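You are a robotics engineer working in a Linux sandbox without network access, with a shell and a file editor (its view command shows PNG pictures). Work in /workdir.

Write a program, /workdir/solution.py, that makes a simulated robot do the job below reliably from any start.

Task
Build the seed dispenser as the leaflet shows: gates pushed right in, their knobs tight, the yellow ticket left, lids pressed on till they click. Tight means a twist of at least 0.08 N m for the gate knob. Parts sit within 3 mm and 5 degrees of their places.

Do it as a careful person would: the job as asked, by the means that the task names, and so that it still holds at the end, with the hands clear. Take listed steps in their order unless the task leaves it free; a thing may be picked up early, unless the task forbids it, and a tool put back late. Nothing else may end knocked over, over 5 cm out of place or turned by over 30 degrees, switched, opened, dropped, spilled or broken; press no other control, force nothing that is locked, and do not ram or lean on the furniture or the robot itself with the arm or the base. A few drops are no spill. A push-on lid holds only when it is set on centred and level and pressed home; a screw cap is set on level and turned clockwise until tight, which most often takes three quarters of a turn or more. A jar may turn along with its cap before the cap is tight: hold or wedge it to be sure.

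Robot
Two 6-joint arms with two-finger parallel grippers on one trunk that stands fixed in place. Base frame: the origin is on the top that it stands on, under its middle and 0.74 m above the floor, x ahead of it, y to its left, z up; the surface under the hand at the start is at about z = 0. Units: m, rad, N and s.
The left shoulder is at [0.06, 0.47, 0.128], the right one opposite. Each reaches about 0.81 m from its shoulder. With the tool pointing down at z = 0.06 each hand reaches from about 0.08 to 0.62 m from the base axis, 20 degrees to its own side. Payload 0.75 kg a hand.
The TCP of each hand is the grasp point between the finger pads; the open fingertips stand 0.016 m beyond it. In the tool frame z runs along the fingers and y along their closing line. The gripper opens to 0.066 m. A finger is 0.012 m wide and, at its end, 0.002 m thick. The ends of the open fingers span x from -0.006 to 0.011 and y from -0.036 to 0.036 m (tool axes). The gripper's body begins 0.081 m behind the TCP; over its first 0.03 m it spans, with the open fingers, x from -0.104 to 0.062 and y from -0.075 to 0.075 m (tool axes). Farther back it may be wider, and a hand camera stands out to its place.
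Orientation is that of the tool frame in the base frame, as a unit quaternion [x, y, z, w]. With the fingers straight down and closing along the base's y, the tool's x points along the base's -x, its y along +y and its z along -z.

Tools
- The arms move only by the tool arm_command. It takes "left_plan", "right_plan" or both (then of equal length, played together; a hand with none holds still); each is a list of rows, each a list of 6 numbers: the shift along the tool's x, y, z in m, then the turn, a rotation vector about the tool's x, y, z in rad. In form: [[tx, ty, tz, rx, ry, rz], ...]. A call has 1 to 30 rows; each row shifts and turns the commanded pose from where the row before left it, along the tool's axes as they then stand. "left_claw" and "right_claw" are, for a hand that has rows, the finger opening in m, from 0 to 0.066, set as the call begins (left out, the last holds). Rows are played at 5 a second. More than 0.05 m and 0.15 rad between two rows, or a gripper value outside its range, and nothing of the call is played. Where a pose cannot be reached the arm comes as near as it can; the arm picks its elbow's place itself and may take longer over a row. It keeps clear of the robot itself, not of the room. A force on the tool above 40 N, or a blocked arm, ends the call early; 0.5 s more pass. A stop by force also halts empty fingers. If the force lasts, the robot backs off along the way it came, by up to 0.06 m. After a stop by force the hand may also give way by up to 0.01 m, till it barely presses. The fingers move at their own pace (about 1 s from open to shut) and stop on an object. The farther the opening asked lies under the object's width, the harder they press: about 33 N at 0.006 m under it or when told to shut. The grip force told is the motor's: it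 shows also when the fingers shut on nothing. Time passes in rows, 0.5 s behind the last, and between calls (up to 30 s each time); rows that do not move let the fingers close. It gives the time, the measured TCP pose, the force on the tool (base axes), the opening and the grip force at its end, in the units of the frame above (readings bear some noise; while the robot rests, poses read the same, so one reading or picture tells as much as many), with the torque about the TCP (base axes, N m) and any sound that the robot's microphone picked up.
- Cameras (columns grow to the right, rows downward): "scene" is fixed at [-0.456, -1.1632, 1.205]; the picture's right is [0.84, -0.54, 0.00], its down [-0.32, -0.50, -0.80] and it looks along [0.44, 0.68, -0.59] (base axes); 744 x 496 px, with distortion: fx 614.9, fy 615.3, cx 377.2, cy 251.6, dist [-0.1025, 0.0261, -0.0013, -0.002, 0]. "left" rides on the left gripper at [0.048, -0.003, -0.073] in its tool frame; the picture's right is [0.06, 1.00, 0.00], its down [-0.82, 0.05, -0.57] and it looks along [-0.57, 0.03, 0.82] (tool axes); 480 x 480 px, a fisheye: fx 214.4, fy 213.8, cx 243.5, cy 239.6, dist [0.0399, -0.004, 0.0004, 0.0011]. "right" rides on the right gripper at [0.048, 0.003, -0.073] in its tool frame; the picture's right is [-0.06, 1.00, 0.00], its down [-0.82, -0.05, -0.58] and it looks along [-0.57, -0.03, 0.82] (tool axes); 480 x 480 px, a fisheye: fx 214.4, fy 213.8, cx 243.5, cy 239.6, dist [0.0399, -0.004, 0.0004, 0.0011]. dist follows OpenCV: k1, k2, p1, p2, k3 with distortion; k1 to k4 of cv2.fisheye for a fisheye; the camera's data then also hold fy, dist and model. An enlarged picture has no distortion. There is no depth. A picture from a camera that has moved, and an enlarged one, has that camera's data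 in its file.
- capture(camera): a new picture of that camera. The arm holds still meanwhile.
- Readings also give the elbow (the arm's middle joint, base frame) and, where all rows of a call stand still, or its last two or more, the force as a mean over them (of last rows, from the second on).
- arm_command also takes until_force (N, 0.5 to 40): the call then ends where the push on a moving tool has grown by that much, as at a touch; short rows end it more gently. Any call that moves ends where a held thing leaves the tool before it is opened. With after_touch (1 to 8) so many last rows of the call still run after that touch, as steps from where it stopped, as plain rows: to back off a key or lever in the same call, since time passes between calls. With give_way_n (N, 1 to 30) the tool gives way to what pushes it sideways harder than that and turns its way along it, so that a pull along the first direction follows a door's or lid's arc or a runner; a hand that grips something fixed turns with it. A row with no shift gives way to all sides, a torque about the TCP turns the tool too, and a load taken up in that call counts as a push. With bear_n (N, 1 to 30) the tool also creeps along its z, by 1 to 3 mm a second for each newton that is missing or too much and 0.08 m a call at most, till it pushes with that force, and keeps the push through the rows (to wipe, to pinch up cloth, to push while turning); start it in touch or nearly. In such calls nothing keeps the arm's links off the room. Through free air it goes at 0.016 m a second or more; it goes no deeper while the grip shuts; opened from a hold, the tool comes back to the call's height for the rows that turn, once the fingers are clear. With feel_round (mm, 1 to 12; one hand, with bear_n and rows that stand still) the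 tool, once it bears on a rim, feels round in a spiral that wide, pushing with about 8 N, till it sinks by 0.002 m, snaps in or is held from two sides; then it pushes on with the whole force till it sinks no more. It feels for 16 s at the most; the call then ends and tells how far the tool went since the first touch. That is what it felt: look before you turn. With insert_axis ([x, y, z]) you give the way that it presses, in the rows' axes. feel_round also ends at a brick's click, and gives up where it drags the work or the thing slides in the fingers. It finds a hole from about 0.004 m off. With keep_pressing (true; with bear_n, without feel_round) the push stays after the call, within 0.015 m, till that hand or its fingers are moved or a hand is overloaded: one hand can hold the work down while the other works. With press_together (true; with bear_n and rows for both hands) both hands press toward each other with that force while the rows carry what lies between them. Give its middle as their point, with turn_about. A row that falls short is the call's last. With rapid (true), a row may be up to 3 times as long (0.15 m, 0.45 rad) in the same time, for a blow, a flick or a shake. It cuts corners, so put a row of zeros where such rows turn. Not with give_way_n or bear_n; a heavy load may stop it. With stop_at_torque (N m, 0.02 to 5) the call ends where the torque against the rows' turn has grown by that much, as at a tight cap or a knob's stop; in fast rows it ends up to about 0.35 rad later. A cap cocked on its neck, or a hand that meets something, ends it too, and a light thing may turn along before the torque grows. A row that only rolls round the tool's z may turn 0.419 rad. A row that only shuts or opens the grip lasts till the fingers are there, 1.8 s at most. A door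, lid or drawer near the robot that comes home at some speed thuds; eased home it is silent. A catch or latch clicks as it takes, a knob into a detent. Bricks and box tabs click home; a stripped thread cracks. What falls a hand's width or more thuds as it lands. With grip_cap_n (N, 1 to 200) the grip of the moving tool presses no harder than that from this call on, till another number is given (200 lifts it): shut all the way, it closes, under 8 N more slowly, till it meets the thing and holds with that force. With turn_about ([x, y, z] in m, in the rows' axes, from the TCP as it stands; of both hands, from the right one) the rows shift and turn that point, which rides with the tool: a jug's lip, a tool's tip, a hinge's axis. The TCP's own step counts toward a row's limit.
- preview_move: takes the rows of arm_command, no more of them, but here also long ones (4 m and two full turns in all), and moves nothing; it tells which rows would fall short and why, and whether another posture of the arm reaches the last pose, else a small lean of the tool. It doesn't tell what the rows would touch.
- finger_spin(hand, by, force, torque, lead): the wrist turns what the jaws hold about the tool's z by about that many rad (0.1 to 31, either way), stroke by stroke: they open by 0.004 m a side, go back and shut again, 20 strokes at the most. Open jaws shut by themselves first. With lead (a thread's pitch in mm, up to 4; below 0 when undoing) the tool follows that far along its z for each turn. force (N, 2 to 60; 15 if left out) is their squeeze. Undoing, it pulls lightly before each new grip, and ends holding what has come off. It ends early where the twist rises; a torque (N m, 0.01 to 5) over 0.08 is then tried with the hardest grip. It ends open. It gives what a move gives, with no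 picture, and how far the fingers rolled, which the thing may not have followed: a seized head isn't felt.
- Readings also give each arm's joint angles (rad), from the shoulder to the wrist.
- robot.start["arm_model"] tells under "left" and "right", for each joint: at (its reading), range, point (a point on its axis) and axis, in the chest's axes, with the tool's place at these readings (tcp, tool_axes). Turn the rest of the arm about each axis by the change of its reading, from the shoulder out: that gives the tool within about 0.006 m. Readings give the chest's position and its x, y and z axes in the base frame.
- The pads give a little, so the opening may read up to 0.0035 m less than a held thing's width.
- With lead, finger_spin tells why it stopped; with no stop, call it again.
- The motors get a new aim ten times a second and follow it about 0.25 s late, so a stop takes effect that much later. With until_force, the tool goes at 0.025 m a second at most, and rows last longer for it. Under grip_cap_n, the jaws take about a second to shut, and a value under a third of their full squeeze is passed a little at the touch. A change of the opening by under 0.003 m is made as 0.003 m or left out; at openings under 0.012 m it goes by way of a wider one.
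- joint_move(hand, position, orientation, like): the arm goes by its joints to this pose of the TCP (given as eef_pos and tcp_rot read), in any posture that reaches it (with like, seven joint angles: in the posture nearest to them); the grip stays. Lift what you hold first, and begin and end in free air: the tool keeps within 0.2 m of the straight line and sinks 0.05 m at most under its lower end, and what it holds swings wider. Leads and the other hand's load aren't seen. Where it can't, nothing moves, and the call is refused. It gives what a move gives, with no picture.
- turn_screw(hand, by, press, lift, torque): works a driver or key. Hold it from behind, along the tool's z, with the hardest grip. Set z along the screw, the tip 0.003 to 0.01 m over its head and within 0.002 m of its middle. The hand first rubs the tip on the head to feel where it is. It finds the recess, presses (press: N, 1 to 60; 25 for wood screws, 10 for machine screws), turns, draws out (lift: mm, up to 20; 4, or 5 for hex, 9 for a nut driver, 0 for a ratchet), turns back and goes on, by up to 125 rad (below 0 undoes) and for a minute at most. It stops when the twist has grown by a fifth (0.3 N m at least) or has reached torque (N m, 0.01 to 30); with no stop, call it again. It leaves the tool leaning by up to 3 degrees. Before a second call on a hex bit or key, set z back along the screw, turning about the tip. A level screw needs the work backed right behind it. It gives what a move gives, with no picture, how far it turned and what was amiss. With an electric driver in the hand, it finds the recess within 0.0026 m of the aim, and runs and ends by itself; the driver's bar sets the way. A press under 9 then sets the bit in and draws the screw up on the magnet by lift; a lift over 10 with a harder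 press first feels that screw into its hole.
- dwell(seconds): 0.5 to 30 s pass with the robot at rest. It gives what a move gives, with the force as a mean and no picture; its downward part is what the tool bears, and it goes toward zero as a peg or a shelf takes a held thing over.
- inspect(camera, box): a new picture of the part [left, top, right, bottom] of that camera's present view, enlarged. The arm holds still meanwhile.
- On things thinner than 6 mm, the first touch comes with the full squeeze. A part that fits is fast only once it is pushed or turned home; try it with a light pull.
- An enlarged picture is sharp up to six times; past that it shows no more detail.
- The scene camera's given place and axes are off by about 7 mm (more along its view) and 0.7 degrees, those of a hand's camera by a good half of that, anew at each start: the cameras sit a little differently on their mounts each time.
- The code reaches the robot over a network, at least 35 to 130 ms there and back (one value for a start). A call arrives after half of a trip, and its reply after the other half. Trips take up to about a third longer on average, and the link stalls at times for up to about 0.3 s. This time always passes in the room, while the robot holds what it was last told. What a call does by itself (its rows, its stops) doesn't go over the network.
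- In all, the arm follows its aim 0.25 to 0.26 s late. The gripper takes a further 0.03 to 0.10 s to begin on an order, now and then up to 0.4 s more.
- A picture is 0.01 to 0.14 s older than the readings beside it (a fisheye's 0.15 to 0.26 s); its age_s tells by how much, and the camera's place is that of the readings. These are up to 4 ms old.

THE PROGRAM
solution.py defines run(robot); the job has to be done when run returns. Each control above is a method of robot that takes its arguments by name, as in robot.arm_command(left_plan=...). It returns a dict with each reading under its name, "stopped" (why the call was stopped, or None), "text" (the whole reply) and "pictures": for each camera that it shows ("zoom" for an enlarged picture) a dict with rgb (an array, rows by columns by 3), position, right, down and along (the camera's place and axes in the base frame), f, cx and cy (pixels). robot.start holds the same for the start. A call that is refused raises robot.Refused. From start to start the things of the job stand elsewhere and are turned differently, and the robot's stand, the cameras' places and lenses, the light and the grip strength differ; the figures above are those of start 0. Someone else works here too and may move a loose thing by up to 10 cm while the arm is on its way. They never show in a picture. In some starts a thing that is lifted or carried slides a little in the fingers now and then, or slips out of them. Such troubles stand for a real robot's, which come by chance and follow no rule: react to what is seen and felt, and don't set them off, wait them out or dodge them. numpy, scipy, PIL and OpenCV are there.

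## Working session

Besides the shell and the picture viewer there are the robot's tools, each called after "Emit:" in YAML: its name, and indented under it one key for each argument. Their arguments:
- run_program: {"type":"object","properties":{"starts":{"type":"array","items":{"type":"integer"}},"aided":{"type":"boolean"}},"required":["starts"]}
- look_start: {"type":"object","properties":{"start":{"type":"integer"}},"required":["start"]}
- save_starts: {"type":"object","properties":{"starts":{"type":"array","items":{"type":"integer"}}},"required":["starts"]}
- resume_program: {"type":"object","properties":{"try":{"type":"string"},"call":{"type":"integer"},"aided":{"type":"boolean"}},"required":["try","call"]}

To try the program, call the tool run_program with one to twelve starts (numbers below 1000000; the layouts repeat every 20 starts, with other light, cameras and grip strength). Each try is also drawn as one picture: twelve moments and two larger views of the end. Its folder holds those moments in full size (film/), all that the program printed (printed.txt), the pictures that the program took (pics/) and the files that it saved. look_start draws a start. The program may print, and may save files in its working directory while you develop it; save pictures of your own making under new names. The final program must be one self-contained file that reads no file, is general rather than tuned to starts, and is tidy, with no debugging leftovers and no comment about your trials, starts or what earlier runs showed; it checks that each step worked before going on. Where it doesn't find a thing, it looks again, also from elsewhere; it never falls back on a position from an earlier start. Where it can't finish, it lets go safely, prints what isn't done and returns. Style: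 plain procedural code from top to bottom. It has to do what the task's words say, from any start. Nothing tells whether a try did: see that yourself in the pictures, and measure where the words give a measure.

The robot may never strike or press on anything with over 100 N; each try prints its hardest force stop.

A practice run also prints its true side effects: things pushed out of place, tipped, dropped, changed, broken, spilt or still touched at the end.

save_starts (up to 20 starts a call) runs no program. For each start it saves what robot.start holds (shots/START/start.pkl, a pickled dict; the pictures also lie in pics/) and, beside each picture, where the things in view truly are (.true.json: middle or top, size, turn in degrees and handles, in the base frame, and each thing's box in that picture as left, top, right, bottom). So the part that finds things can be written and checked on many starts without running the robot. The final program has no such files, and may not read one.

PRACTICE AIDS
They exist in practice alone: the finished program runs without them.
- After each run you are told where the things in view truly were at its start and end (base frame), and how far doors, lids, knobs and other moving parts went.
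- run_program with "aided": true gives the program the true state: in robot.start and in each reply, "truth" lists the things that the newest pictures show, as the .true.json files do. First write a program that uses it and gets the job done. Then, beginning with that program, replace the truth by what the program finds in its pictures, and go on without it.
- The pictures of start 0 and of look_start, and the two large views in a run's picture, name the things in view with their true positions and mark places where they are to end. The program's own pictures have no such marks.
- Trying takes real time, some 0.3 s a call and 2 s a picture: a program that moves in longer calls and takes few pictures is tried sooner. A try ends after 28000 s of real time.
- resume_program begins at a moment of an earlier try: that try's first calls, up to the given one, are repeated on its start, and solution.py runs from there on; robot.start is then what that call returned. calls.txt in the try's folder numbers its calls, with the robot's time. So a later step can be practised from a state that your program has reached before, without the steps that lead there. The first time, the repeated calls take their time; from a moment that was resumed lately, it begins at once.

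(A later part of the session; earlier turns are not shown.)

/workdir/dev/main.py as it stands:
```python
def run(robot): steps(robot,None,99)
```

Emit:
run_program:
  starts: [80,81,82,83,84,85,86,87,88,89,90,91]

```text
start 80: the program ran to its end; ended at 1677 s after 1232 calls; force stops 0; side effects: none; picture: runs/040_start80/film.png
truly, at the start (base frame, m): dispenser foot middle [0.37, 0.15, 0.018], turned -90.0 degrees; bin bracket middle [0.219, 0.327, 0.024], turned -83.0 degrees; spill pan middle [0.371, 0.329, 0.009], turned 3.0 degrees; spill grid middle [0.535, 0.311, 0.007], turned -89.0 degrees; side panel middle [0.351, 0.528, 0.062], turned -90.0 degrees; spout housing middle [0.309, 0.002, 0.032], turned -99.0 degrees; slide gate middle [0.208, 0.193, 0.014], turned -90.0 degrees; seed hopper middle [0.413, -0.013, 0.058], turned -86.0 degrees; hopper pane middle [0.436, -0.228, 0.037], turned -75.0 degrees; chia price ticket middle [0.36, -0.249, 0.029], turned -75.0 degrees; side panel middle [0.351, 0.48, 0.062], turned -90.0 degrees; spout housing middle [0.301, -0.083, 0.032], turned -80.0 degrees; slide gate middle [0.213, 0.119, 0.014], turned -101.0 degrees; seed hopper middle [0.404, -0.105, 0.058], turned -93.0 degrees; hopper pane middle [0.475, -0.217, 0.037], turned -75.0 degrees; flax price ticket middle [0.399, -0.238, 0.029], turned -75.0 degrees
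truly, at the end (base frame, m): dispenser foot middle [0.37, 0.15, 0.018], turned -90.0 degrees; bin bracket middle [0.37, 0.15, 0.123], turned -90.0 degrees; spill pan middle [0.371, 0.149, 0.021], turned -90.0 degrees; spill grid middle [0.371, 0.149, 0.023], turned -90.0 degrees; side panel middle [0.37, 0.234, 0.068], turned -90.0 degrees; spout housing middle [0.365, 0.195, 0.125], turned -90.0 degrees; slide gate middle [0.343, 0.195, 0.147], turned -90.0 degrees; seed hopper middle [0.365, 0.105, 0.2], turned -90.0 degrees; hopper pane middle [0.348, 0.195, 0.217], turned -89.0 degrees; chia price ticket middle [0.328, 0.195, 0.257], turned -89.0 degrees; side panel middle [0.37, 0.066, 0.068], turned -90.0 degrees; spout housing middle [0.365, 0.105, 0.125], turned -90.0 degrees; slide gate middle [0.343, 0.105, 0.147], turned -90.0 degrees; seed hopper middle [0.365, 0.195, 0.2], turned -89.0 degrees; hopper pane middle [0.348, 0.104, 0.217], turned -90.0 degrees; flax price ticket middle [0.328, 0.105, 0.257], turned -90.0 degrees
[427] Trouble: the gate is not where it was.
[1232] 19 of 19 parts are mounted.
[1232] END mounted 19 real 3384 cpu 192

start 81: the program ran to its end; ended at 1805 s after 1329 calls; force stops 0; side effects: none; picture: runs/040_start81/film.png
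truly, at the start (base frame, m): dispenser foot middle [0.421, 0.105, 0.018], turned -88.0 degrees; bin bracket middle [0.247, 0.308, 0.024], turned -114.0 degrees; spill pan middle [0.415, 0.282, 0.009], turned 0.0 degrees; spill grid middle [0.6, 0.226, 0.007], turned -109.0 degrees; side panel middle [0.451, 0.434, 0.062], turned -67.0 degrees; spout housing middle [0.361, -0.05, 0.032], turned -80.0 degrees; slide gate middle [0.273, 0.138, 0.014], turned -105.0 degrees; seed hopper middle [0.489, -0.049, 0.058], turned -91.0 degrees; hopper pane middle [0.449, -0.253, 0.037], turned -86.0 degrees; chia price ticket middle [0.37, -0.258, 0.029], turned -86.0 degrees; side panel middle [0.469, 0.39, 0.062], turned -67.0 degrees; spout housing middle [0.367, -0.147, 0.032], turned -98.0 degrees; slide gate middle [0.268, 0.064, 0.014], turned -90.0 degrees; seed hopper middle [0.469, -0.141, 0.058], turned -96.0 degrees; hopper pane middle [0.489, -0.25, 0.037], turned -86.0 degrees; flax price ticket middle [0.41, -0.256, 0.029], turned -86.0 degrees
truly, at the end (base frame, m): dispenser foot middle [0.421, 0.105, 0.018], turned -88.0 degrees; bin bracket middle [0.421, 0.105, 0.123], turned -88.0 degrees; spill pan middle [0.42, 0.104, 0.021], turned 92.0 degrees; spill grid middle [0.421, 0.104, 0.023], turned -88.0 degrees; side panel middle [0.424, 0.021, 0.068], turned -88.0 degrees; spout housing middle [0.414, 0.15, 0.125], turned -88.0 degrees; slide gate middle [0.395, 0.059, 0.147], turned -89.0 degrees; seed hopper middle [0.415, 0.15, 0.2], turned -89.0 degrees; hopper pane middle [0.397, 0.15, 0.217], turned -89.0 degrees; chia price ticket middle [0.378, 0.149, 0.257], turned -89.0 degrees; side panel middle [0.418, 0.189, 0.068], turned -88.0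 degrees; spout housing middle [0.417, 0.06, 0.125], turned -89.0 degrees; slide gate middle [0.392, 0.15, 0.147], turned -89.0 degrees; seed hopper middle [0.417, 0.06, 0.2], turned -89.0 degrees; hopper pane middle [0.4, 0.06, 0.217], turned -89.0 degrees; flax price ticket middle [0.38, 0.06, 0.257], turned -89.0 degrees
[1329] 19 of 19 parts are mounted.
[1329] END mounted 19 real 3365 cpu 184

start 82: the program ran to its end; ended at 1955 s after 1429 calls; force stops 0; side effects: none; picture: runs/040_start82/film.png
truly, at the start (base frame, m): dispenser foot middle [0.42, 0.1, 0.018], turned -90.0 degrees; bin bracket middle [0.217, 0.297, 0.024], turned -75.0 degrees; spill pan middle [0.413, 0.296, 0.009], turned -2.0 degrees; spill grid middle [0.569, 0.258, 0.007], turned -85.0 degrees; side panel middle [0.507, 0.441, 0.062], turned -95.0 degrees; spout housing middle [0.349, -0.063, 0.032], turned -82.0 degrees; slide gate middle [0.251, 0.133, 0.014], turned -74.0 degrees; seed hopper middle [0.453, -0.06, 0.058], turned -93.0 degrees; hopper pane middle [0.473, -0.278, 0.037], turned -77.0 degrees; chia price ticket middle [0.396, -0.296, 0.029], turned -77.0 degrees; side panel middle [0.503, 0.393, 0.062], turned -95.0 degrees; spout housing middle [0.352, -0.179, 0.032], turned -81.0 degrees; slide gate middle [0.264, 0.056, 0.014], turned -93.0 degrees; seed hopper middle [0.468, -0.144, 0.058], turned -80.0 degrees; hopper pane middle [0.512, -0.269, 0.037], turned -77.0 degrees; flax price ticket middle [0.435, -0.287, 0.029], turned -77.0 degrees
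truly, at the end (base frame, m): dispenser foot middle [0.42, 0.1, 0.018], turned -90.0 degrees; bin bracket middle [0.421, 0.1, 0.123], turned -90.0 degrees; spill pan middle [0.42, 0.099, 0.021], turned 90.0 degrees; spill grid middle [0.421, 0.099, 0.023], turned -90.0 degrees; side panel middle [0.42, 0.184, 0.068], turned -90.0 degrees; spout housing middle [0.416, 0.055, 0.125], turned -90.0 degrees; slide gate middle [0.394, 0.144, 0.147], turned -90.0 degrees; seed hopper middle [0.416, 0.144, 0.2], turned -89.0 degrees; hopper pane middle [0.399, 0.144, 0.217], turned -89.0 degrees; chia price ticket middle [0.378, 0.144, 0.257], turned -89.0 degrees; side panel middle [0.42, 0.016, 0.068], turned -90.0 degrees; spout housing middle [0.416, 0.145, 0.125], turned -90.0 degrees; slide gate middle [0.394, 0.054, 0.147], turned -90.0 degrees; seed hopper middle [0.416, 0.055, 0.2], turned -91.0 degrees; hopper pane middle [0.398, 0.055, 0.217], turned -91.0 degrees; flax price ticket middle [0.377, 0.056, 0.257], turned -91.0 degrees
[295] Trouble: the grid is stuck on its way in.
[1429] 19 of 19 parts are mounted.
[1429] END mounted 19 real 3862 cpu 202

start 83: the program ran to its end; ended at 1903 s after 1347 calls; force stops 0; side effects: none; picture: runs/040_start83/film.png
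truly, at the start (base frame, m): dispenser foot middle [0.423, 0.11, 0.018], turned -85.0 degrees; bin bracket middle [0.218, 0.288, 0.024], turned -95.0 degrees; spill pan middle [0.416, 0.289, 0.009], turned -4.0 degrees; spill grid middle [0.634, 0.26, 0.007], turned -87.0 degrees; side panel middle [0.46, 0.427, 0.062], turned -90.0 degrees; spout housing middle [0.387, -0.058, 0.032], turned -110.0 degrees; slide gate middle [0.272, 0.151, 0.014], turned -89.0 degrees; seed hopper middle [0.521, -0.053, 0.058], turned -107.0 degrees; hopper pane middle [0.487, -0.246, 0.037], turned -92.0 degrees; chia price ticket middle [0.408, -0.243, 0.029], turned -92.0 degrees; side panel middle [0.46, 0.379, 0.062], turned -90.0 degrees; spout housing middle [0.397, -0.154, 0.032], turned -101.0 degrees; slide gate middle [0.222, 0.083, 0.014], turned -99.0 degrees; seed hopper middle [0.508, -0.15, 0.058], turned -104.0 degrees; hopper pane middle [0.527, -0.248, 0.037], turned -92.0 degrees; flax price ticket middle [0.448, -0.245, 0.029], turned -92.0 degrees
truly, at the end (base frame, m): dispenser foot middle [0.423, 0.11, 0.018], turned -85.0 degrees; bin bracket middle [0.422, 0.11, 0.123], turned -85.0 degrees; spill pan middle [0.423, 0.109, 0.021], turned 95.0 degrees; spill grid middle [0.423, 0.109, 0.023], turned -85.0 degrees; side panel middle [0.415, 0.193, 0.068], turned -85.0 degrees; spout housing middle [0.422, 0.065, 0.125], turned -85.0 degrees; slide gate middle [0.391, 0.153, 0.147], turned -85.0 degrees; seed hopper middle [0.414, 0.154, 0.2], turned -86.0 degrees; hopper pane middle [0.397, 0.152, 0.217], turned -86.0 degrees; chia price ticket middle [0.376, 0.151, 0.257], turned -86.0 degrees; side panel middle [0.43, 0.026, 0.068], turned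 -85.0 degrees; spout housing middle [0.414, 0.154, 0.125], turned -85.0 degrees; slide gate middle [0.4, 0.063, 0.147], turned -85.0 degrees; seed hopper middle [0.422, 0.065, 0.2], turned -85.0 degrees; hopper pane middle [0.405, 0.063, 0.217], turned -85.0 degrees; flax price ticket middle [0.384, 0.062, 0.257], turned -85.0 degrees
[358] Trouble: the spout is not where it was.
[654] Trouble: the knob is not where it was.
[803] Trouble: the right arm was stopped: stopped in row 8 (right hand): the held thing left the tool; the commanded pose is now the measured one.
[1140] Trouble: the ticket is not in its place.
[1347] 19 of 19 parts are mounted.
[1347] END mounted 19 real 3790 cpu 243

start 84: the program ran to its end; ended at 1899 s after 1275 calls; force stops 4, the hardest at 48 N; side effects: none; picture: runs/040_start84/film.png
truly, at the start (base frame, m): dispenser foot middle [0.421, 0.096, 0.018], turned -86.0 degrees; bin bracket middle [0.201, 0.285, 0.024], turned -73.0 degrees; spill pan middle [0.426, 0.278, 0.009], turned -3.0 degrees; spill grid middle [0.611, 0.258, 0.007], turned -102.0 degrees; side panel middle [0.441, 0.438, 0.062], turned -55.0 degrees; spout housing middle [0.372, -0.06, 0.032], turned -86.0 degrees; slide gate middle [0.244, 0.139, 0.014], turned -86.0 degrees; seed hopper middle [0.506, -0.076, 0.058], turned -87.0 degrees; hopper pane middle [0.471, -0.252, 0.037], turned -82.0 degrees; chia price ticket middle [0.393, -0.262, 0.029], turned -82.0 degrees; side panel middle [0.468, 0.399, 0.062], turned -55.0 degrees; spout housing middle [0.361, -0.158, 0.032], turned -87.0 degrees; slide gate middle [0.217, 0.069, 0.014], turned -103.0 degrees; seed hopper middle [0.488, -0.163, 0.058], turned -86.0 degrees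; hopper pane middle [0.51, -0.246, 0.037], turned -82.0 degrees; flax price ticket middle [0.432, -0.257, 0.029], turned -82.0 degrees
truly, at the end (base frame, m): dispenser foot middle [0.421, 0.096, 0.018], turned -86.0 degrees; bin bracket middle [0.422, 0.096, 0.123], turned -86.0 degrees; spill pan middle [0.422, 0.096, 0.021], turned 94.0 degrees; spill grid middle [0.422, 0.096, 0.023], turned -85.0 degrees; side panel middle [0.428, 0.012, 0.068], turned -86.0 degrees; spout housing middle [0.414, 0.14, 0.125], turned -86.0 degrees; slide gate middle [0.392, 0.139, 0.147], turned -86.0 degrees; seed hopper middle [0.414, 0.14, 0.2], turned -86.0 degrees; hopper pane middle [0.397, 0.139, 0.217], turned -86.0 degrees; chia price ticket middle [0.377, 0.138, 0.257], turned -87.0 degrees; side panel middle [0.416, 0.18, 0.068], turned -86.0 degrees; spout housing middle [0.42, 0.051, 0.125], turned -86.0 degrees; slide gate middle [0.398, 0.05, 0.147], turned -87.0 degrees; seed hopper middle [0.42, 0.051, 0.2], turned -86.0 degrees; hopper pane middle [0.403, 0.05, 0.217], turned -86.0 degrees; flax price ticket middle [0.384, 0.048, 0.257], turned -86.0 degrees
[1213] Trouble: the left arm is held up.
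[1225] Trouble: the left arm is held up.
[1238] Trouble: the left arm is held up.
[1249] Trouble: the left arm can't reach where it has to.
[1260] Trouble: the left arm has no free way.
[1262] Trouble: the left arm was stopped: stopped in row 6 (left hand): the force on the tool passed its limit at 45 N (the readings are from after the stop); the commanded pose is now the measured one.
[1264] Trouble: the left arm was stopped: stopped in row 10 (left hand): the force on the tool passed its limit at 45 N (the readings are from after the stop); the commanded pose is now the measured one.
[1266] Trouble: the left arm was stopped: stopped in row 10 (left hand): the force on the tool passed its limit at 46 N (the readings are from after the stop); the commanded pose is now the measured one.
[1268] Trouble: the left arm was stopped: stopped in row 10 (left hand): the force on the tool passed its limit at 48 N (the readings are from after the stop); the commanded pose is now the measured one.
[1275] Not done: the right lid.
[1275] Not done: the left lid.
[1275] 17 of 19 parts are mounted.
[1275] END mounted 17 real 3480 cpu 188

start 85: the program ran to its end; ended at 2333 s after 1562 calls; force stops 0; side effects: none; picture: runs/040_start85/film.png
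truly, at the start (base frame, m): dispenser foot middle [0.421, 0.096, 0.018], turned -93.0 degrees; bin bracket middle [0.251, 0.342, 0.024], turned -92.0 degrees; spill pan middle [0.408, 0.278, 0.009], turned -2.0 degrees; spill grid middle [0.586, 0.233, 0.007], turned -107.0 degrees; side panel middle [0.522, 0.418, 0.062], turned -94.0 degrees; spout housing middle [0.365, -0.07, 0.032], turned -73.0 degrees; slide gate middle [0.241, 0.158, 0.014], turned -69.0 degrees; seed hopper middle [0.49, -0.063, 0.058], turned -89.0 degrees; hopper pane middle [0.472, -0.247, 0.037], turned -95.0 degrees; chia price ticket middle [0.393, -0.239, 0.029], turned -95.0 degrees; side panel middle [0.518, 0.37, 0.062], turned -94.0 degrees; spout housing middle [0.382, -0.154, 0.032], turned -93.0 degrees; slide gate middle [0.281, 0.079, 0.014], turned -93.0 degrees; seed hopper middle [0.483, -0.158, 0.058], turned -88.0 degrees; hopper pane middle [0.511, -0.251, 0.037], turned -95.0 degrees; flax price ticket middle [0.433, -0.243, 0.029], turned -95.0 degrees
truly, at the end (base frame, m): dispenser foot middle [0.421, 0.096, 0.018], turned -93.0 degrees; bin bracket middle [0.421, 0.096, 0.123], turned -93.0 degrees; spill pan middle [0.421, 0.095, 0.021], turned 87.0 degrees; spill grid middle [0.422, 0.095, 0.023], turned -93.0 degrees; side panel middle [0.417, 0.012, 0.068], turned -93.0 degrees; spout housing middle [0.414, 0.051, 0.125], turned -93.0 degrees; slide gate middle [0.396, 0.143, 0.147], turned -93.0 degrees; seed hopper middle [0.419, 0.141, 0.2], turned -93.0 degrees; hopper pane middle [0.402, 0.142, 0.217], turned -93.0 degrees; chia price ticket middle [0.379, 0.143, 0.257], turned -93.0 degrees; side panel middle [0.425, 0.18, 0.068], turned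 -93.0 degrees; spout housing middle [0.418, 0.141, 0.125], turned -93.0 degrees; slide gate middle [0.392, 0.052, 0.147], turned -93.0 degrees; seed hopper middle [0.415, 0.051, 0.2], turned -92.0 degrees; hopper pane middle [0.397, 0.051, 0.217], turned -92.0 degrees; flax price ticket middle [0.378, 0.051, 0.257], turned -92.0 degrees
[76] Trouble: the left arm was stopped: stopped in row 7 (left hand): the held thing left the tool; the commanded pose is now the measured one.
[930] Trouble: the left arm was stopped: stopped in row 8 (left hand): the held thing left the tool; the commanded pose is now the measured one.
[984] Trouble: the left arm was stopped: stopped in row 6 (left hand): the held thing left the tool; the commanded pose is now the measured one.
[1300] Trouble: the ticket is not in its place.
[1562] 19 of 19 parts are mounted.
[1562] END mounted 19 real 4382 cpu 281

start 86: the program ran to its end; ended at 1787 s after 1304 calls; force stops 0; side effects: none; picture: runs/040_start86/film.png
truly, at the start (base frame, m): dispenser foot middle [0.408, 0.106, 0.018], turned -90.0 degrees; bin bracket middle [0.214, 0.308, 0.024], turned -79.0 degrees; spill pan middle [0.374, 0.296, 0.009], turned -2.0 degrees; spill grid middle [0.565, 0.258, 0.007], turned -87.0 degrees; side panel middle [0.427, 0.453, 0.062], turned -85.0 degrees; spout housing middle [0.364, -0.074, 0.032], turned -89.0 degrees; slide gate middle [0.261, 0.144, 0.014], turned -94.0 degrees; seed hopper middle [0.489, -0.064, 0.058], turned -81.0 degrees; hopper pane middle [0.478, -0.273, 0.037], turned -86.0 degrees; chia price ticket middle [0.4, -0.278, 0.029], turned -86.0 degrees; side panel middle [0.432, 0.405, 0.062], turned -85.0 degrees; spout housing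 middle [0.355, -0.173, 0.032], turned -75.0 degrees; slide gate middle [0.268, 0.07, 0.014], turned -85.0 degrees; seed hopper middle [0.462, -0.166, 0.058], turned -72.0 degrees; hopper pane middle [0.518, -0.271, 0.037], turned -86.0 degrees; flax price ticket middle [0.44, -0.276, 0.029], turned -86.0 degrees
truly, at the end (base frame, m): dispenser foot middle [0.408, 0.106, 0.018], turned -90.0 degrees; bin bracket middle [0.408, 0.106, 0.123], turned -90.0 degrees; spill pan middle [0.409, 0.106, 0.021], turned 90.0 degrees; spill grid middle [0.409, 0.105, 0.023], turned -90.0 degrees; side panel middle [0.408, 0.022, 0.068], turned -90.0 degrees; spout housing middle [0.403, 0.151, 0.125], turned -90.0 degrees; slide gate middle [0.381, 0.151, 0.147], turned -90.0 degrees; seed hopper middle [0.403, 0.152, 0.2], turned -90.0 degrees; hopper pane middle [0.386, 0.152, 0.217], turned -90.0 degrees; chia price ticket middle [0.366, 0.152, 0.257], turned -90.0 degrees; side panel middle [0.408, 0.19, 0.068], turned -90.0 degrees; spout housing middle [0.403, 0.062, 0.125], turned -90.0 degrees; slide gate middle [0.381, 0.062, 0.147], turned -90.0 degrees; seed hopper middle [0.403, 0.062, 0.2], turned -90.0 degrees; hopper pane middle [0.386, 0.061, 0.217], turned -90.0 degrees; flax price ticket middle [0.364, 0.061, 0.257], turned -90.0 degrees
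[262] Trouble: the bracket is not where it was.
[1304] 19 of 19 parts are mounted.
[1304] END mounted 19 real 3361 cpu 195

start 87: the program ran to its end; ended at 1854 s after 1295 calls; force stops 0; side effects: none; picture: runs/040_start87/film.png
truly, at the start (base frame, m): dispenser foot middle [0.416, 0.114, 0.018], turned -93.0 degrees; bin bracket middle [0.248, 0.326, 0.024], turned -82.0 degrees; spill pan middle [0.415, 0.282, 0.009], turned 0.0 degrees; spill grid middle [0.611, 0.245, 0.007], turned -84.0 degrees; side panel middle [0.496, 0.422, 0.062], turned -93.0 degrees; spout housing middle [0.374, -0.059, 0.032], turned -113.0 degrees; slide gate middle [0.233, 0.16, 0.014], turned -95.0 degrees; seed hopper middle [0.502, -0.045, 0.058], turned -83.0 degrees; hopper pane middle [0.514, -0.279, 0.037], turned -82.0 degrees; chia price ticket middle [0.436, -0.29, 0.029], turned -82.0 degrees; side panel middle [0.493, 0.374, 0.062], turned -93.0 degrees; spout housing middle [0.358, -0.176, 0.032], turned -94.0 degrees; slide gate middle [0.227, 0.085, 0.014], turned -79.0 degrees; seed hopper middle [0.499, -0.143, 0.058], turned -108.0 degrees; hopper pane middle [0.554, -0.273, 0.037], turned -82.0 degrees; flax price ticket middle [0.476, -0.285, 0.029], turned -82.0 degrees
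truly, at the end (base frame, m): dispenser foot middle [0.416, 0.114, 0.018], turned -93.0 degrees; bin bracket middle [0.416, 0.114, 0.123], turned -93.0 degrees; spill pan middle [0.416, 0.113, 0.021], turned 87.0 degrees; spill grid middle [0.417, 0.113, 0.023], turned -93.0 degrees; side panel middle [0.412, 0.03, 0.068], turned -93.0 degrees; spout housing middle [0.409, 0.069, 0.125], turned -93.0 degrees; slide gate middle [0.387, 0.07, 0.147], turned -93.0 degrees; seed hopper middle [0.413, 0.159, 0.2], turned -93.0 degrees; hopper pane middle [0.396, 0.16, 0.217], turned -93.0 degrees; chia price ticket middle [0.375, 0.161, 0.257], turned -93.0 degrees; side panel middle [0.42, 0.198, 0.068], turned -93.0 degrees; spout housing middle [0.413, 0.159, 0.125], turned -93.0 degrees; slide gate middle [0.391, 0.16, 0.147], turned -93.0 degrees; seed hopper middle [0.409, 0.069, 0.2], turned -92.0 degrees; hopper pane middle [0.393, 0.07, 0.217], turned -92.0 degrees; flax price ticket middle [0.372, 0.071, 0.257], turned -92.0 degrees
[1295] 19 of 19 parts are mounted.
[1295] END mounted 19 real 3566 cpu 184

start 88: the program ran to its end; ended at 1929 s after 1366 calls; force stops 0; side effects: none; picture: runs/040_start88/film.png
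truly, at the start (base frame, m): dispenser foot middle [0.422, 0.113, 0.018], turned -89.0 degrees; bin bracket middle [0.238, 0.296, 0.024], turned -71.0 degrees; spill pan middle [0.426, 0.298, 0.009], turned -2.0 degrees; spill grid middle [0.601, 0.259, 0.007], turned -107.0 degrees; side panel middle [0.424, 0.463, 0.062], turned -91.0 degrees; spout housing middle [0.366, -0.041, 0.032], turned -86.0 degrees; slide gate middle [0.235, 0.147, 0.014], turned -90.0 degrees; seed hopper middle [0.463, -0.062, 0.058], turned -90.0 degrees; hopper pane middle [0.479, -0.27, 0.037], turned -73.0 degrees; chia price ticket middle [0.404, -0.292, 0.029], turned -73.0 degrees; side panel middle [0.423, 0.415, 0.062], turned -91.0 degrees; spout housing middle [0.369, -0.129, 0.032], turned -84.0 degrees; slide gate middle [0.249, 0.069, 0.014], turned -93.0 degrees; seed hopper middle [0.47, -0.142, 0.058], turned -83.0 degrees; hopper pane middle [0.518, -0.258, 0.037], turned -73.0 degrees; flax price ticket middle [0.442, -0.281, 0.029], turned -73.0 degrees
truly, at the end (base frame, m): dispenser foot middle [0.422, 0.113, 0.018], turned -89.0 degrees; bin bracket middle [0.422, 0.113, 0.123], turned -89.0 degrees; spill pan middle [0.422, 0.112, 0.021], turned 90.0 degrees; spill grid middle [0.422, 0.112, 0.023], turned 90.0 degrees; side panel middle [0.423, 0.029, 0.068], turned -89.0 degrees; spout housing middle [0.417, 0.068, 0.125], turned -90.0 degrees; slide gate middle [0.394, 0.157, 0.147], turned -90.0 degrees; seed hopper middle [0.418, 0.068, 0.2], turned -89.0 degrees; hopper pane middle [0.4, 0.157, 0.217], turned -89.0 degrees; chia price ticket middle [0.379, 0.157, 0.257], turned -89.0 degrees; side panel middle [0.421, 0.197, 0.068], turned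 -89.0 degrees; spout housing middle [0.416, 0.157, 0.125], turned -89.0 degrees; slide gate middle [0.395, 0.068, 0.147], turned -91.0 degrees; seed hopper middle [0.416, 0.157, 0.2], turned -89.0 degrees; hopper pane middle [0.401, 0.067, 0.217], turned -89.0 degrees; flax price ticket middle [0.379, 0.067, 0.257], turned -89.0 degrees
[230] Trouble: the left arm was stopped: stopped in row 17 (left hand): the held thing left the tool; the commanded pose is now the measured one.
[259] Trouble: the left arm has no free way.
[263] Trouble: the left arm has no free way.
[267] Trouble: the left arm has no free way.
[271] Trouble: the left arm has no free way.
[275] Trouble: the left arm has no free way.
[279] Trouble: the left arm has no free way.
[1366] 19 of 19 parts are mounted.
[1366] END mounted 19 real 3696 cpu 236

start 89: the program ran to its end; ended at 1765 s after 1345 calls; force stops 0; side effects: none; picture: runs/040_start89/film.png
truly, at the start (base frame, m): dispenser foot middle [0.413, 0.157, 0.018], turned -92.0 degrees; bin bracket middle [0.259, 0.369, 0.024], turned -82.0 degrees; spill pan middle [0.412, 0.335, 0.009], turned -3.0 degrees; spill grid middle [0.623, 0.306, 0.007], turned -73.0 degrees; side panel middle [0.433, 0.514, 0.062], turned -92.0 degrees; spout housing middle [0.36, -0.014, 0.032], turned -90.0 degrees; slide gate middle [0.24, 0.193, 0.014], turned -91.0 degrees; seed hopper middle [0.483, -0.022, 0.058], turned -91.0 degrees; hopper pane middle [0.462, -0.212, 0.037], turned -66.0 degrees; chia price ticket middle [0.39, -0.245, 0.029], turned -66.0 degrees; side panel middle [0.431, 0.466, 0.062], turned -92.0 degrees; spout housing middle [0.354, -0.095, 0.032], turned -99.0 degrees; slide gate middle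 [0.24, 0.104, 0.014], turned -94.0 degrees; seed hopper middle [0.464, -0.097, 0.058], turned -90.0 degrees; hopper pane middle [0.498, -0.196, 0.037], turned -66.0 degrees; flax price ticket middle [0.426, -0.228, 0.029], turned -66.0 degrees
truly, at the end (base frame, m): dispenser foot middle [0.413, 0.157, 0.018], turned -92.0 degrees; bin bracket middle [0.413, 0.157, 0.123], turned -92.0 degrees; spill pan middle [0.413, 0.157, 0.021], turned 88.0 degrees; spill grid middle [0.412, 0.156, 0.023], turned -92.0 degrees; side panel middle [0.416, 0.241, 0.068], turned -92.0 degrees; spout housing middle [0.407, 0.113, 0.125], turned -92.0 degrees; slide gate middle [0.384, 0.113, 0.147], turned -92.0 degrees; seed hopper middle [0.41, 0.202, 0.2], turned -93.0 degrees; hopper pane middle [0.393, 0.204, 0.217], turned -93.0 degrees; chia price ticket middle [0.373, 0.204, 0.257], turned -93.0 degrees; side panel middle [0.41, 0.073, 0.068], turned -92.0 degrees; spout housing middle [0.41, 0.202, 0.125], turned -93.0 degrees; slide gate middle [0.387, 0.204, 0.147], turned -93.0 degrees; seed hopper middle [0.407, 0.113, 0.2], turned -92.0 degrees; hopper pane middle [0.39, 0.114, 0.217], turned -92.0 degrees; flax price ticket middle [0.37, 0.114, 0.257], turned -92.0 degrees
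[1261] Trouble: the lid won't go in.
[1345] 19 of 19 parts are mounted.
[1345] END mounted 19 real 3603 cpu 198

start 90: the program ran to its end; ended at 1766 s after 1283 calls; force stops 0; side effects: none; picture: runs/040_start90/film.png
truly, at the start (base frame, m): dispenser foot middle [0.368, 0.16, 0.018], turned -87.0 degrees; bin bracket middle [0.212, 0.401, 0.024], turned -98.0 degrees; spill pan middle [0.361, 0.344, 0.009], turned -3.0 degrees; spill grid middle [0.502, 0.356, 0.007], turned -94.0 degrees; side panel middle [0.465, 0.513, 0.062], turned -84.0 degrees; spout housing middle [0.306, -0.014, 0.032], turned -78.0 degrees; slide gate middle [0.19, 0.222, 0.014], turned -60.0 degrees; seed hopper middle [0.422, 0.01, 0.058], turned -87.0 degrees; hopper pane middle [0.369, -0.194, 0.037], turned -98.0 degrees; chia price ticket middle [0.291, -0.183, 0.029], turned -98.0 degrees; side panel middle [0.47, 0.465, 0.062], turned -84.0 degrees; spout housing middle [0.309, -0.094, 0.032], turned -90.0 degrees; slide gate middle [0.191, 0.123, 0.014], turned -90.0 degrees; seed hopper middle [0.427, -0.087, 0.058], turned -80.0 degrees; hopper pane middle [0.409, -0.199, 0.037], turned -98.0 degrees; flax price ticket middle [0.331, -0.189, 0.029], turned -98.0 degrees
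truly, at the end (base frame, m): dispenser foot middle [0.368, 0.16, 0.018], turned -87.0 degrees; bin bracket middle [0.368, 0.16, 0.123], turned -87.0 degrees; spill pan middle [0.368, 0.16, 0.021], turned -87.0 degrees; spill grid middle [0.369, 0.16, 0.023], turned -87.0 degrees; side panel middle [0.372, 0.076, 0.068], turned -87.0 degrees; spout housing middle [0.366, 0.115, 0.125], turned -88.0 degrees; slide gate middle [0.339, 0.203, 0.147], turned -88.0 degrees; seed hopper middle [0.366, 0.115, 0.2], turned -87.0 degrees; hopper pane middle [0.345, 0.204, 0.217], turned -88.0 degrees; chia price ticket middle [0.324, 0.203, 0.257], turned -88.0 degrees; side panel middle [0.364, 0.244, 0.068], turned -87.0 degrees; spout housing middle [0.361, 0.205, 0.125], turned -88.0 degrees; slide gate middle [0.343, 0.114, 0.147], turned -88.0 degrees; seed hopper middle [0.361, 0.205, 0.2], turned -88.0 degrees; hopper pane middle [0.349, 0.114, 0.217], turned -87.0 degrees; flax price ticket middle [0.329, 0.113, 0.257], turned -87.0 degrees
[1178] Trouble: the lid won't go in.
[1283] 19 of 19 parts are mounted.
[1283] END mounted 19 real 3574 cpu 218

start 91: the program ran to its end; ended at 403 s after 222 calls; force stops 0; side effects: none; picture: runs/040_start91/film.png
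truly, at the start (base frame, m): dispenser foot middle [0.368, 0.146, 0.018], turned -94.0 degrees; bin bracket middle [0.225, 0.373, 0.024], turned -93.0 degrees; spill pan middle [0.373, 0.348, 0.009], turned -4.0 degrees; spill grid middle [0.574, 0.272, 0.007], turned -83.0 degrees; side panel middle [0.406, 0.505, 0.062], turned -53.0 degrees; spout housing middle [0.314, -0.009, 0.032], turned -100.0 degrees; slide gate middle [0.216, 0.175, 0.014], turned -86.0 degrees; seed hopper middle [0.427, -0.016, 0.058], turned -82.0 degrees; hopper pane middle [0.402, -0.202, 0.037], turned -65.0 degrees; chia price ticket middle [0.331, -0.236, 0.029], turned -65.0 degrees; side panel middle [0.435, 0.467, 0.062], turned -53.0 degrees; spout housing middle [0.308, -0.087, 0.032], turned -91.0 degrees; slide gate middle [0.217, 0.098, 0.014], turned -100.0 degrees; seed hopper middle [0.42, -0.097, 0.058], turned -91.0 degrees; hopper pane middle [0.438, -0.185, 0.037], turned -65.0 degrees; flax price ticket middle [0.367, -0.219, 0.029], turned -65.0 degrees
truly, at the end (base frame, m): dispenser foot middle [0.368, 0.146, 0.018], turned -94.0 degrees; bin bracket middle [0.225, 0.373, 0.024], turned -93.0 degrees; spill pan middle [0.373, 0.348, 0.009], turned -4.0 degrees; spill grid middle [0.575, 0.269, 0.007], turned -83.0 degrees; side panel middle [0.362, 0.062, 0.068], turned -94.0 degrees; spout housing middle [0.314, -0.009, 0.032], turned -100.0 degrees; slide gate middle [0.216, 0.175, 0.014], turned -86.0 degrees; seed hopper middle [0.427, -0.016, 0.058], turned -82.0 degrees; hopper pane middle [0.402, -0.202, 0.037], turned -65.0 degrees; chia price ticket middle [0.331, -0.236, 0.029], turned -65.0 degrees; side panel middle [0.496, 0.373, 0.018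], turned -136.0 degrees; spout housing middle [0.308, -0.087, 0.032], turned -91.0 degrees; slide gate middle [0.217, 0.098, 0.014], turned -100.0 degrees; seed hopper middle [0.42, -0.097, 0.058], turned -91.0 degrees; hopper pane middle [0.438, -0.185, 0.037], turned -65.0 degrees; flax price ticket middle [0.367, -0.219, 0.029], turned -65.0 degrees
[123] Trouble: the left arm was stopped: stopped in row 6 (left hand): the held thing left the tool; the commanded pose is now the measured one.
[138] Trouble: no hand can take the panel.
[151] Trouble: no hand can take the panel.
[166] Trouble: no hand can take the panel.
[177] Trouble: no hand can take the panel.
[188] Trouble: no hand can take the panel.
[199] Trouble: no hand can take the panel.
[210] Trouble: no hand can take the panel.
[221] Trouble: no hand can take the panel.
[222] Not done: the left panel.
[222] Not done: the pan.
[222] Not done: the grid.
[222] Not done: the bracket.
[222] Not done: the right spout.
[222] Not done: the left spout.
[222] Not done: the right gate.
[222] Not done: the left gate.
[222] Not done: the right knob.
[222] Not done: the left knob.
[222] Not done: the right hopper.
[222] Not done: the left hopper.
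[222] Not done: the right pane.
[222] Not done: the left pane.
[222] Not done: the right ticket.
[222] Not done: the left ticket.
[222] Not done: the right lid.
[222] Not done: the left lid.
[222] 1 of 19 parts are mounted.
[222] END mounted 1 real 727 cpu 141
```

```bash
cd /workdir; ls; ls runs | tail -20; wc -l src/*.py; df -h . | tail -1; cat dev/lg.sh; cat dev/go.sh; cat dev/build.sh
```

```text
__pycache__
dev
log.txt
pics
runs
shots
solution.py
src
start0
037_start4
037_start5
037_start6
037_start7
037_start8
037_start9
038_start1
039_start8
040_start80
040_start81
040_start82
040_start83
040_start84
040_start85
040_start86
040_start87
040_start88
040_start89
040_start90
040_start91
   197 src/a_geom.py
   103 src/b_parts.py
    87 src/c_kin.py
   219 src/d_edge.py
   168 src/e_belief.py
   287 src/f_move.py
   225 src/g_look.py
   146 src/h_find.py
   148 src/h_stray.py
   270 src/i_plan.py
   207 src/j_take.py
   288 src/k_fit.py
   112 src/m_main.py
  2457 total
/dev/vda        252G   43G   39G  53% /
#!/bin/bash
# lg.sh RUN FROM TO
grep -v "stops so far" /workdir/runs/$1/log.txt | awk -F'[][ ]' -v a=$2 -v b=$3 '$2>=a && $2<=b' | cut -c1-${4:-200}
#!/bin/bash
# go.sh RUN CALL LAST : dev build that resumes from a checkpoint
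if [ "$1" = "-" ]; then ck=None; else ck="'$(ls -d /workdir/runs/$1*|head -1)/ck/$2.pkl'"; fi
echo "def run(robot): steps(robot,$ck,${3:-99})" > /workdir/dev/main.py
/workdir/dev/build.sh z_dev.py main.py; python -m py_compile /workdir/solution.py
#!/bin/bash
# build.sh [dev files...]
cd /workdir/src; cat [a-y]_*.py $(for f in "$@"; do echo /workdir/dev/$f; done) > /workdir/solution.py
```

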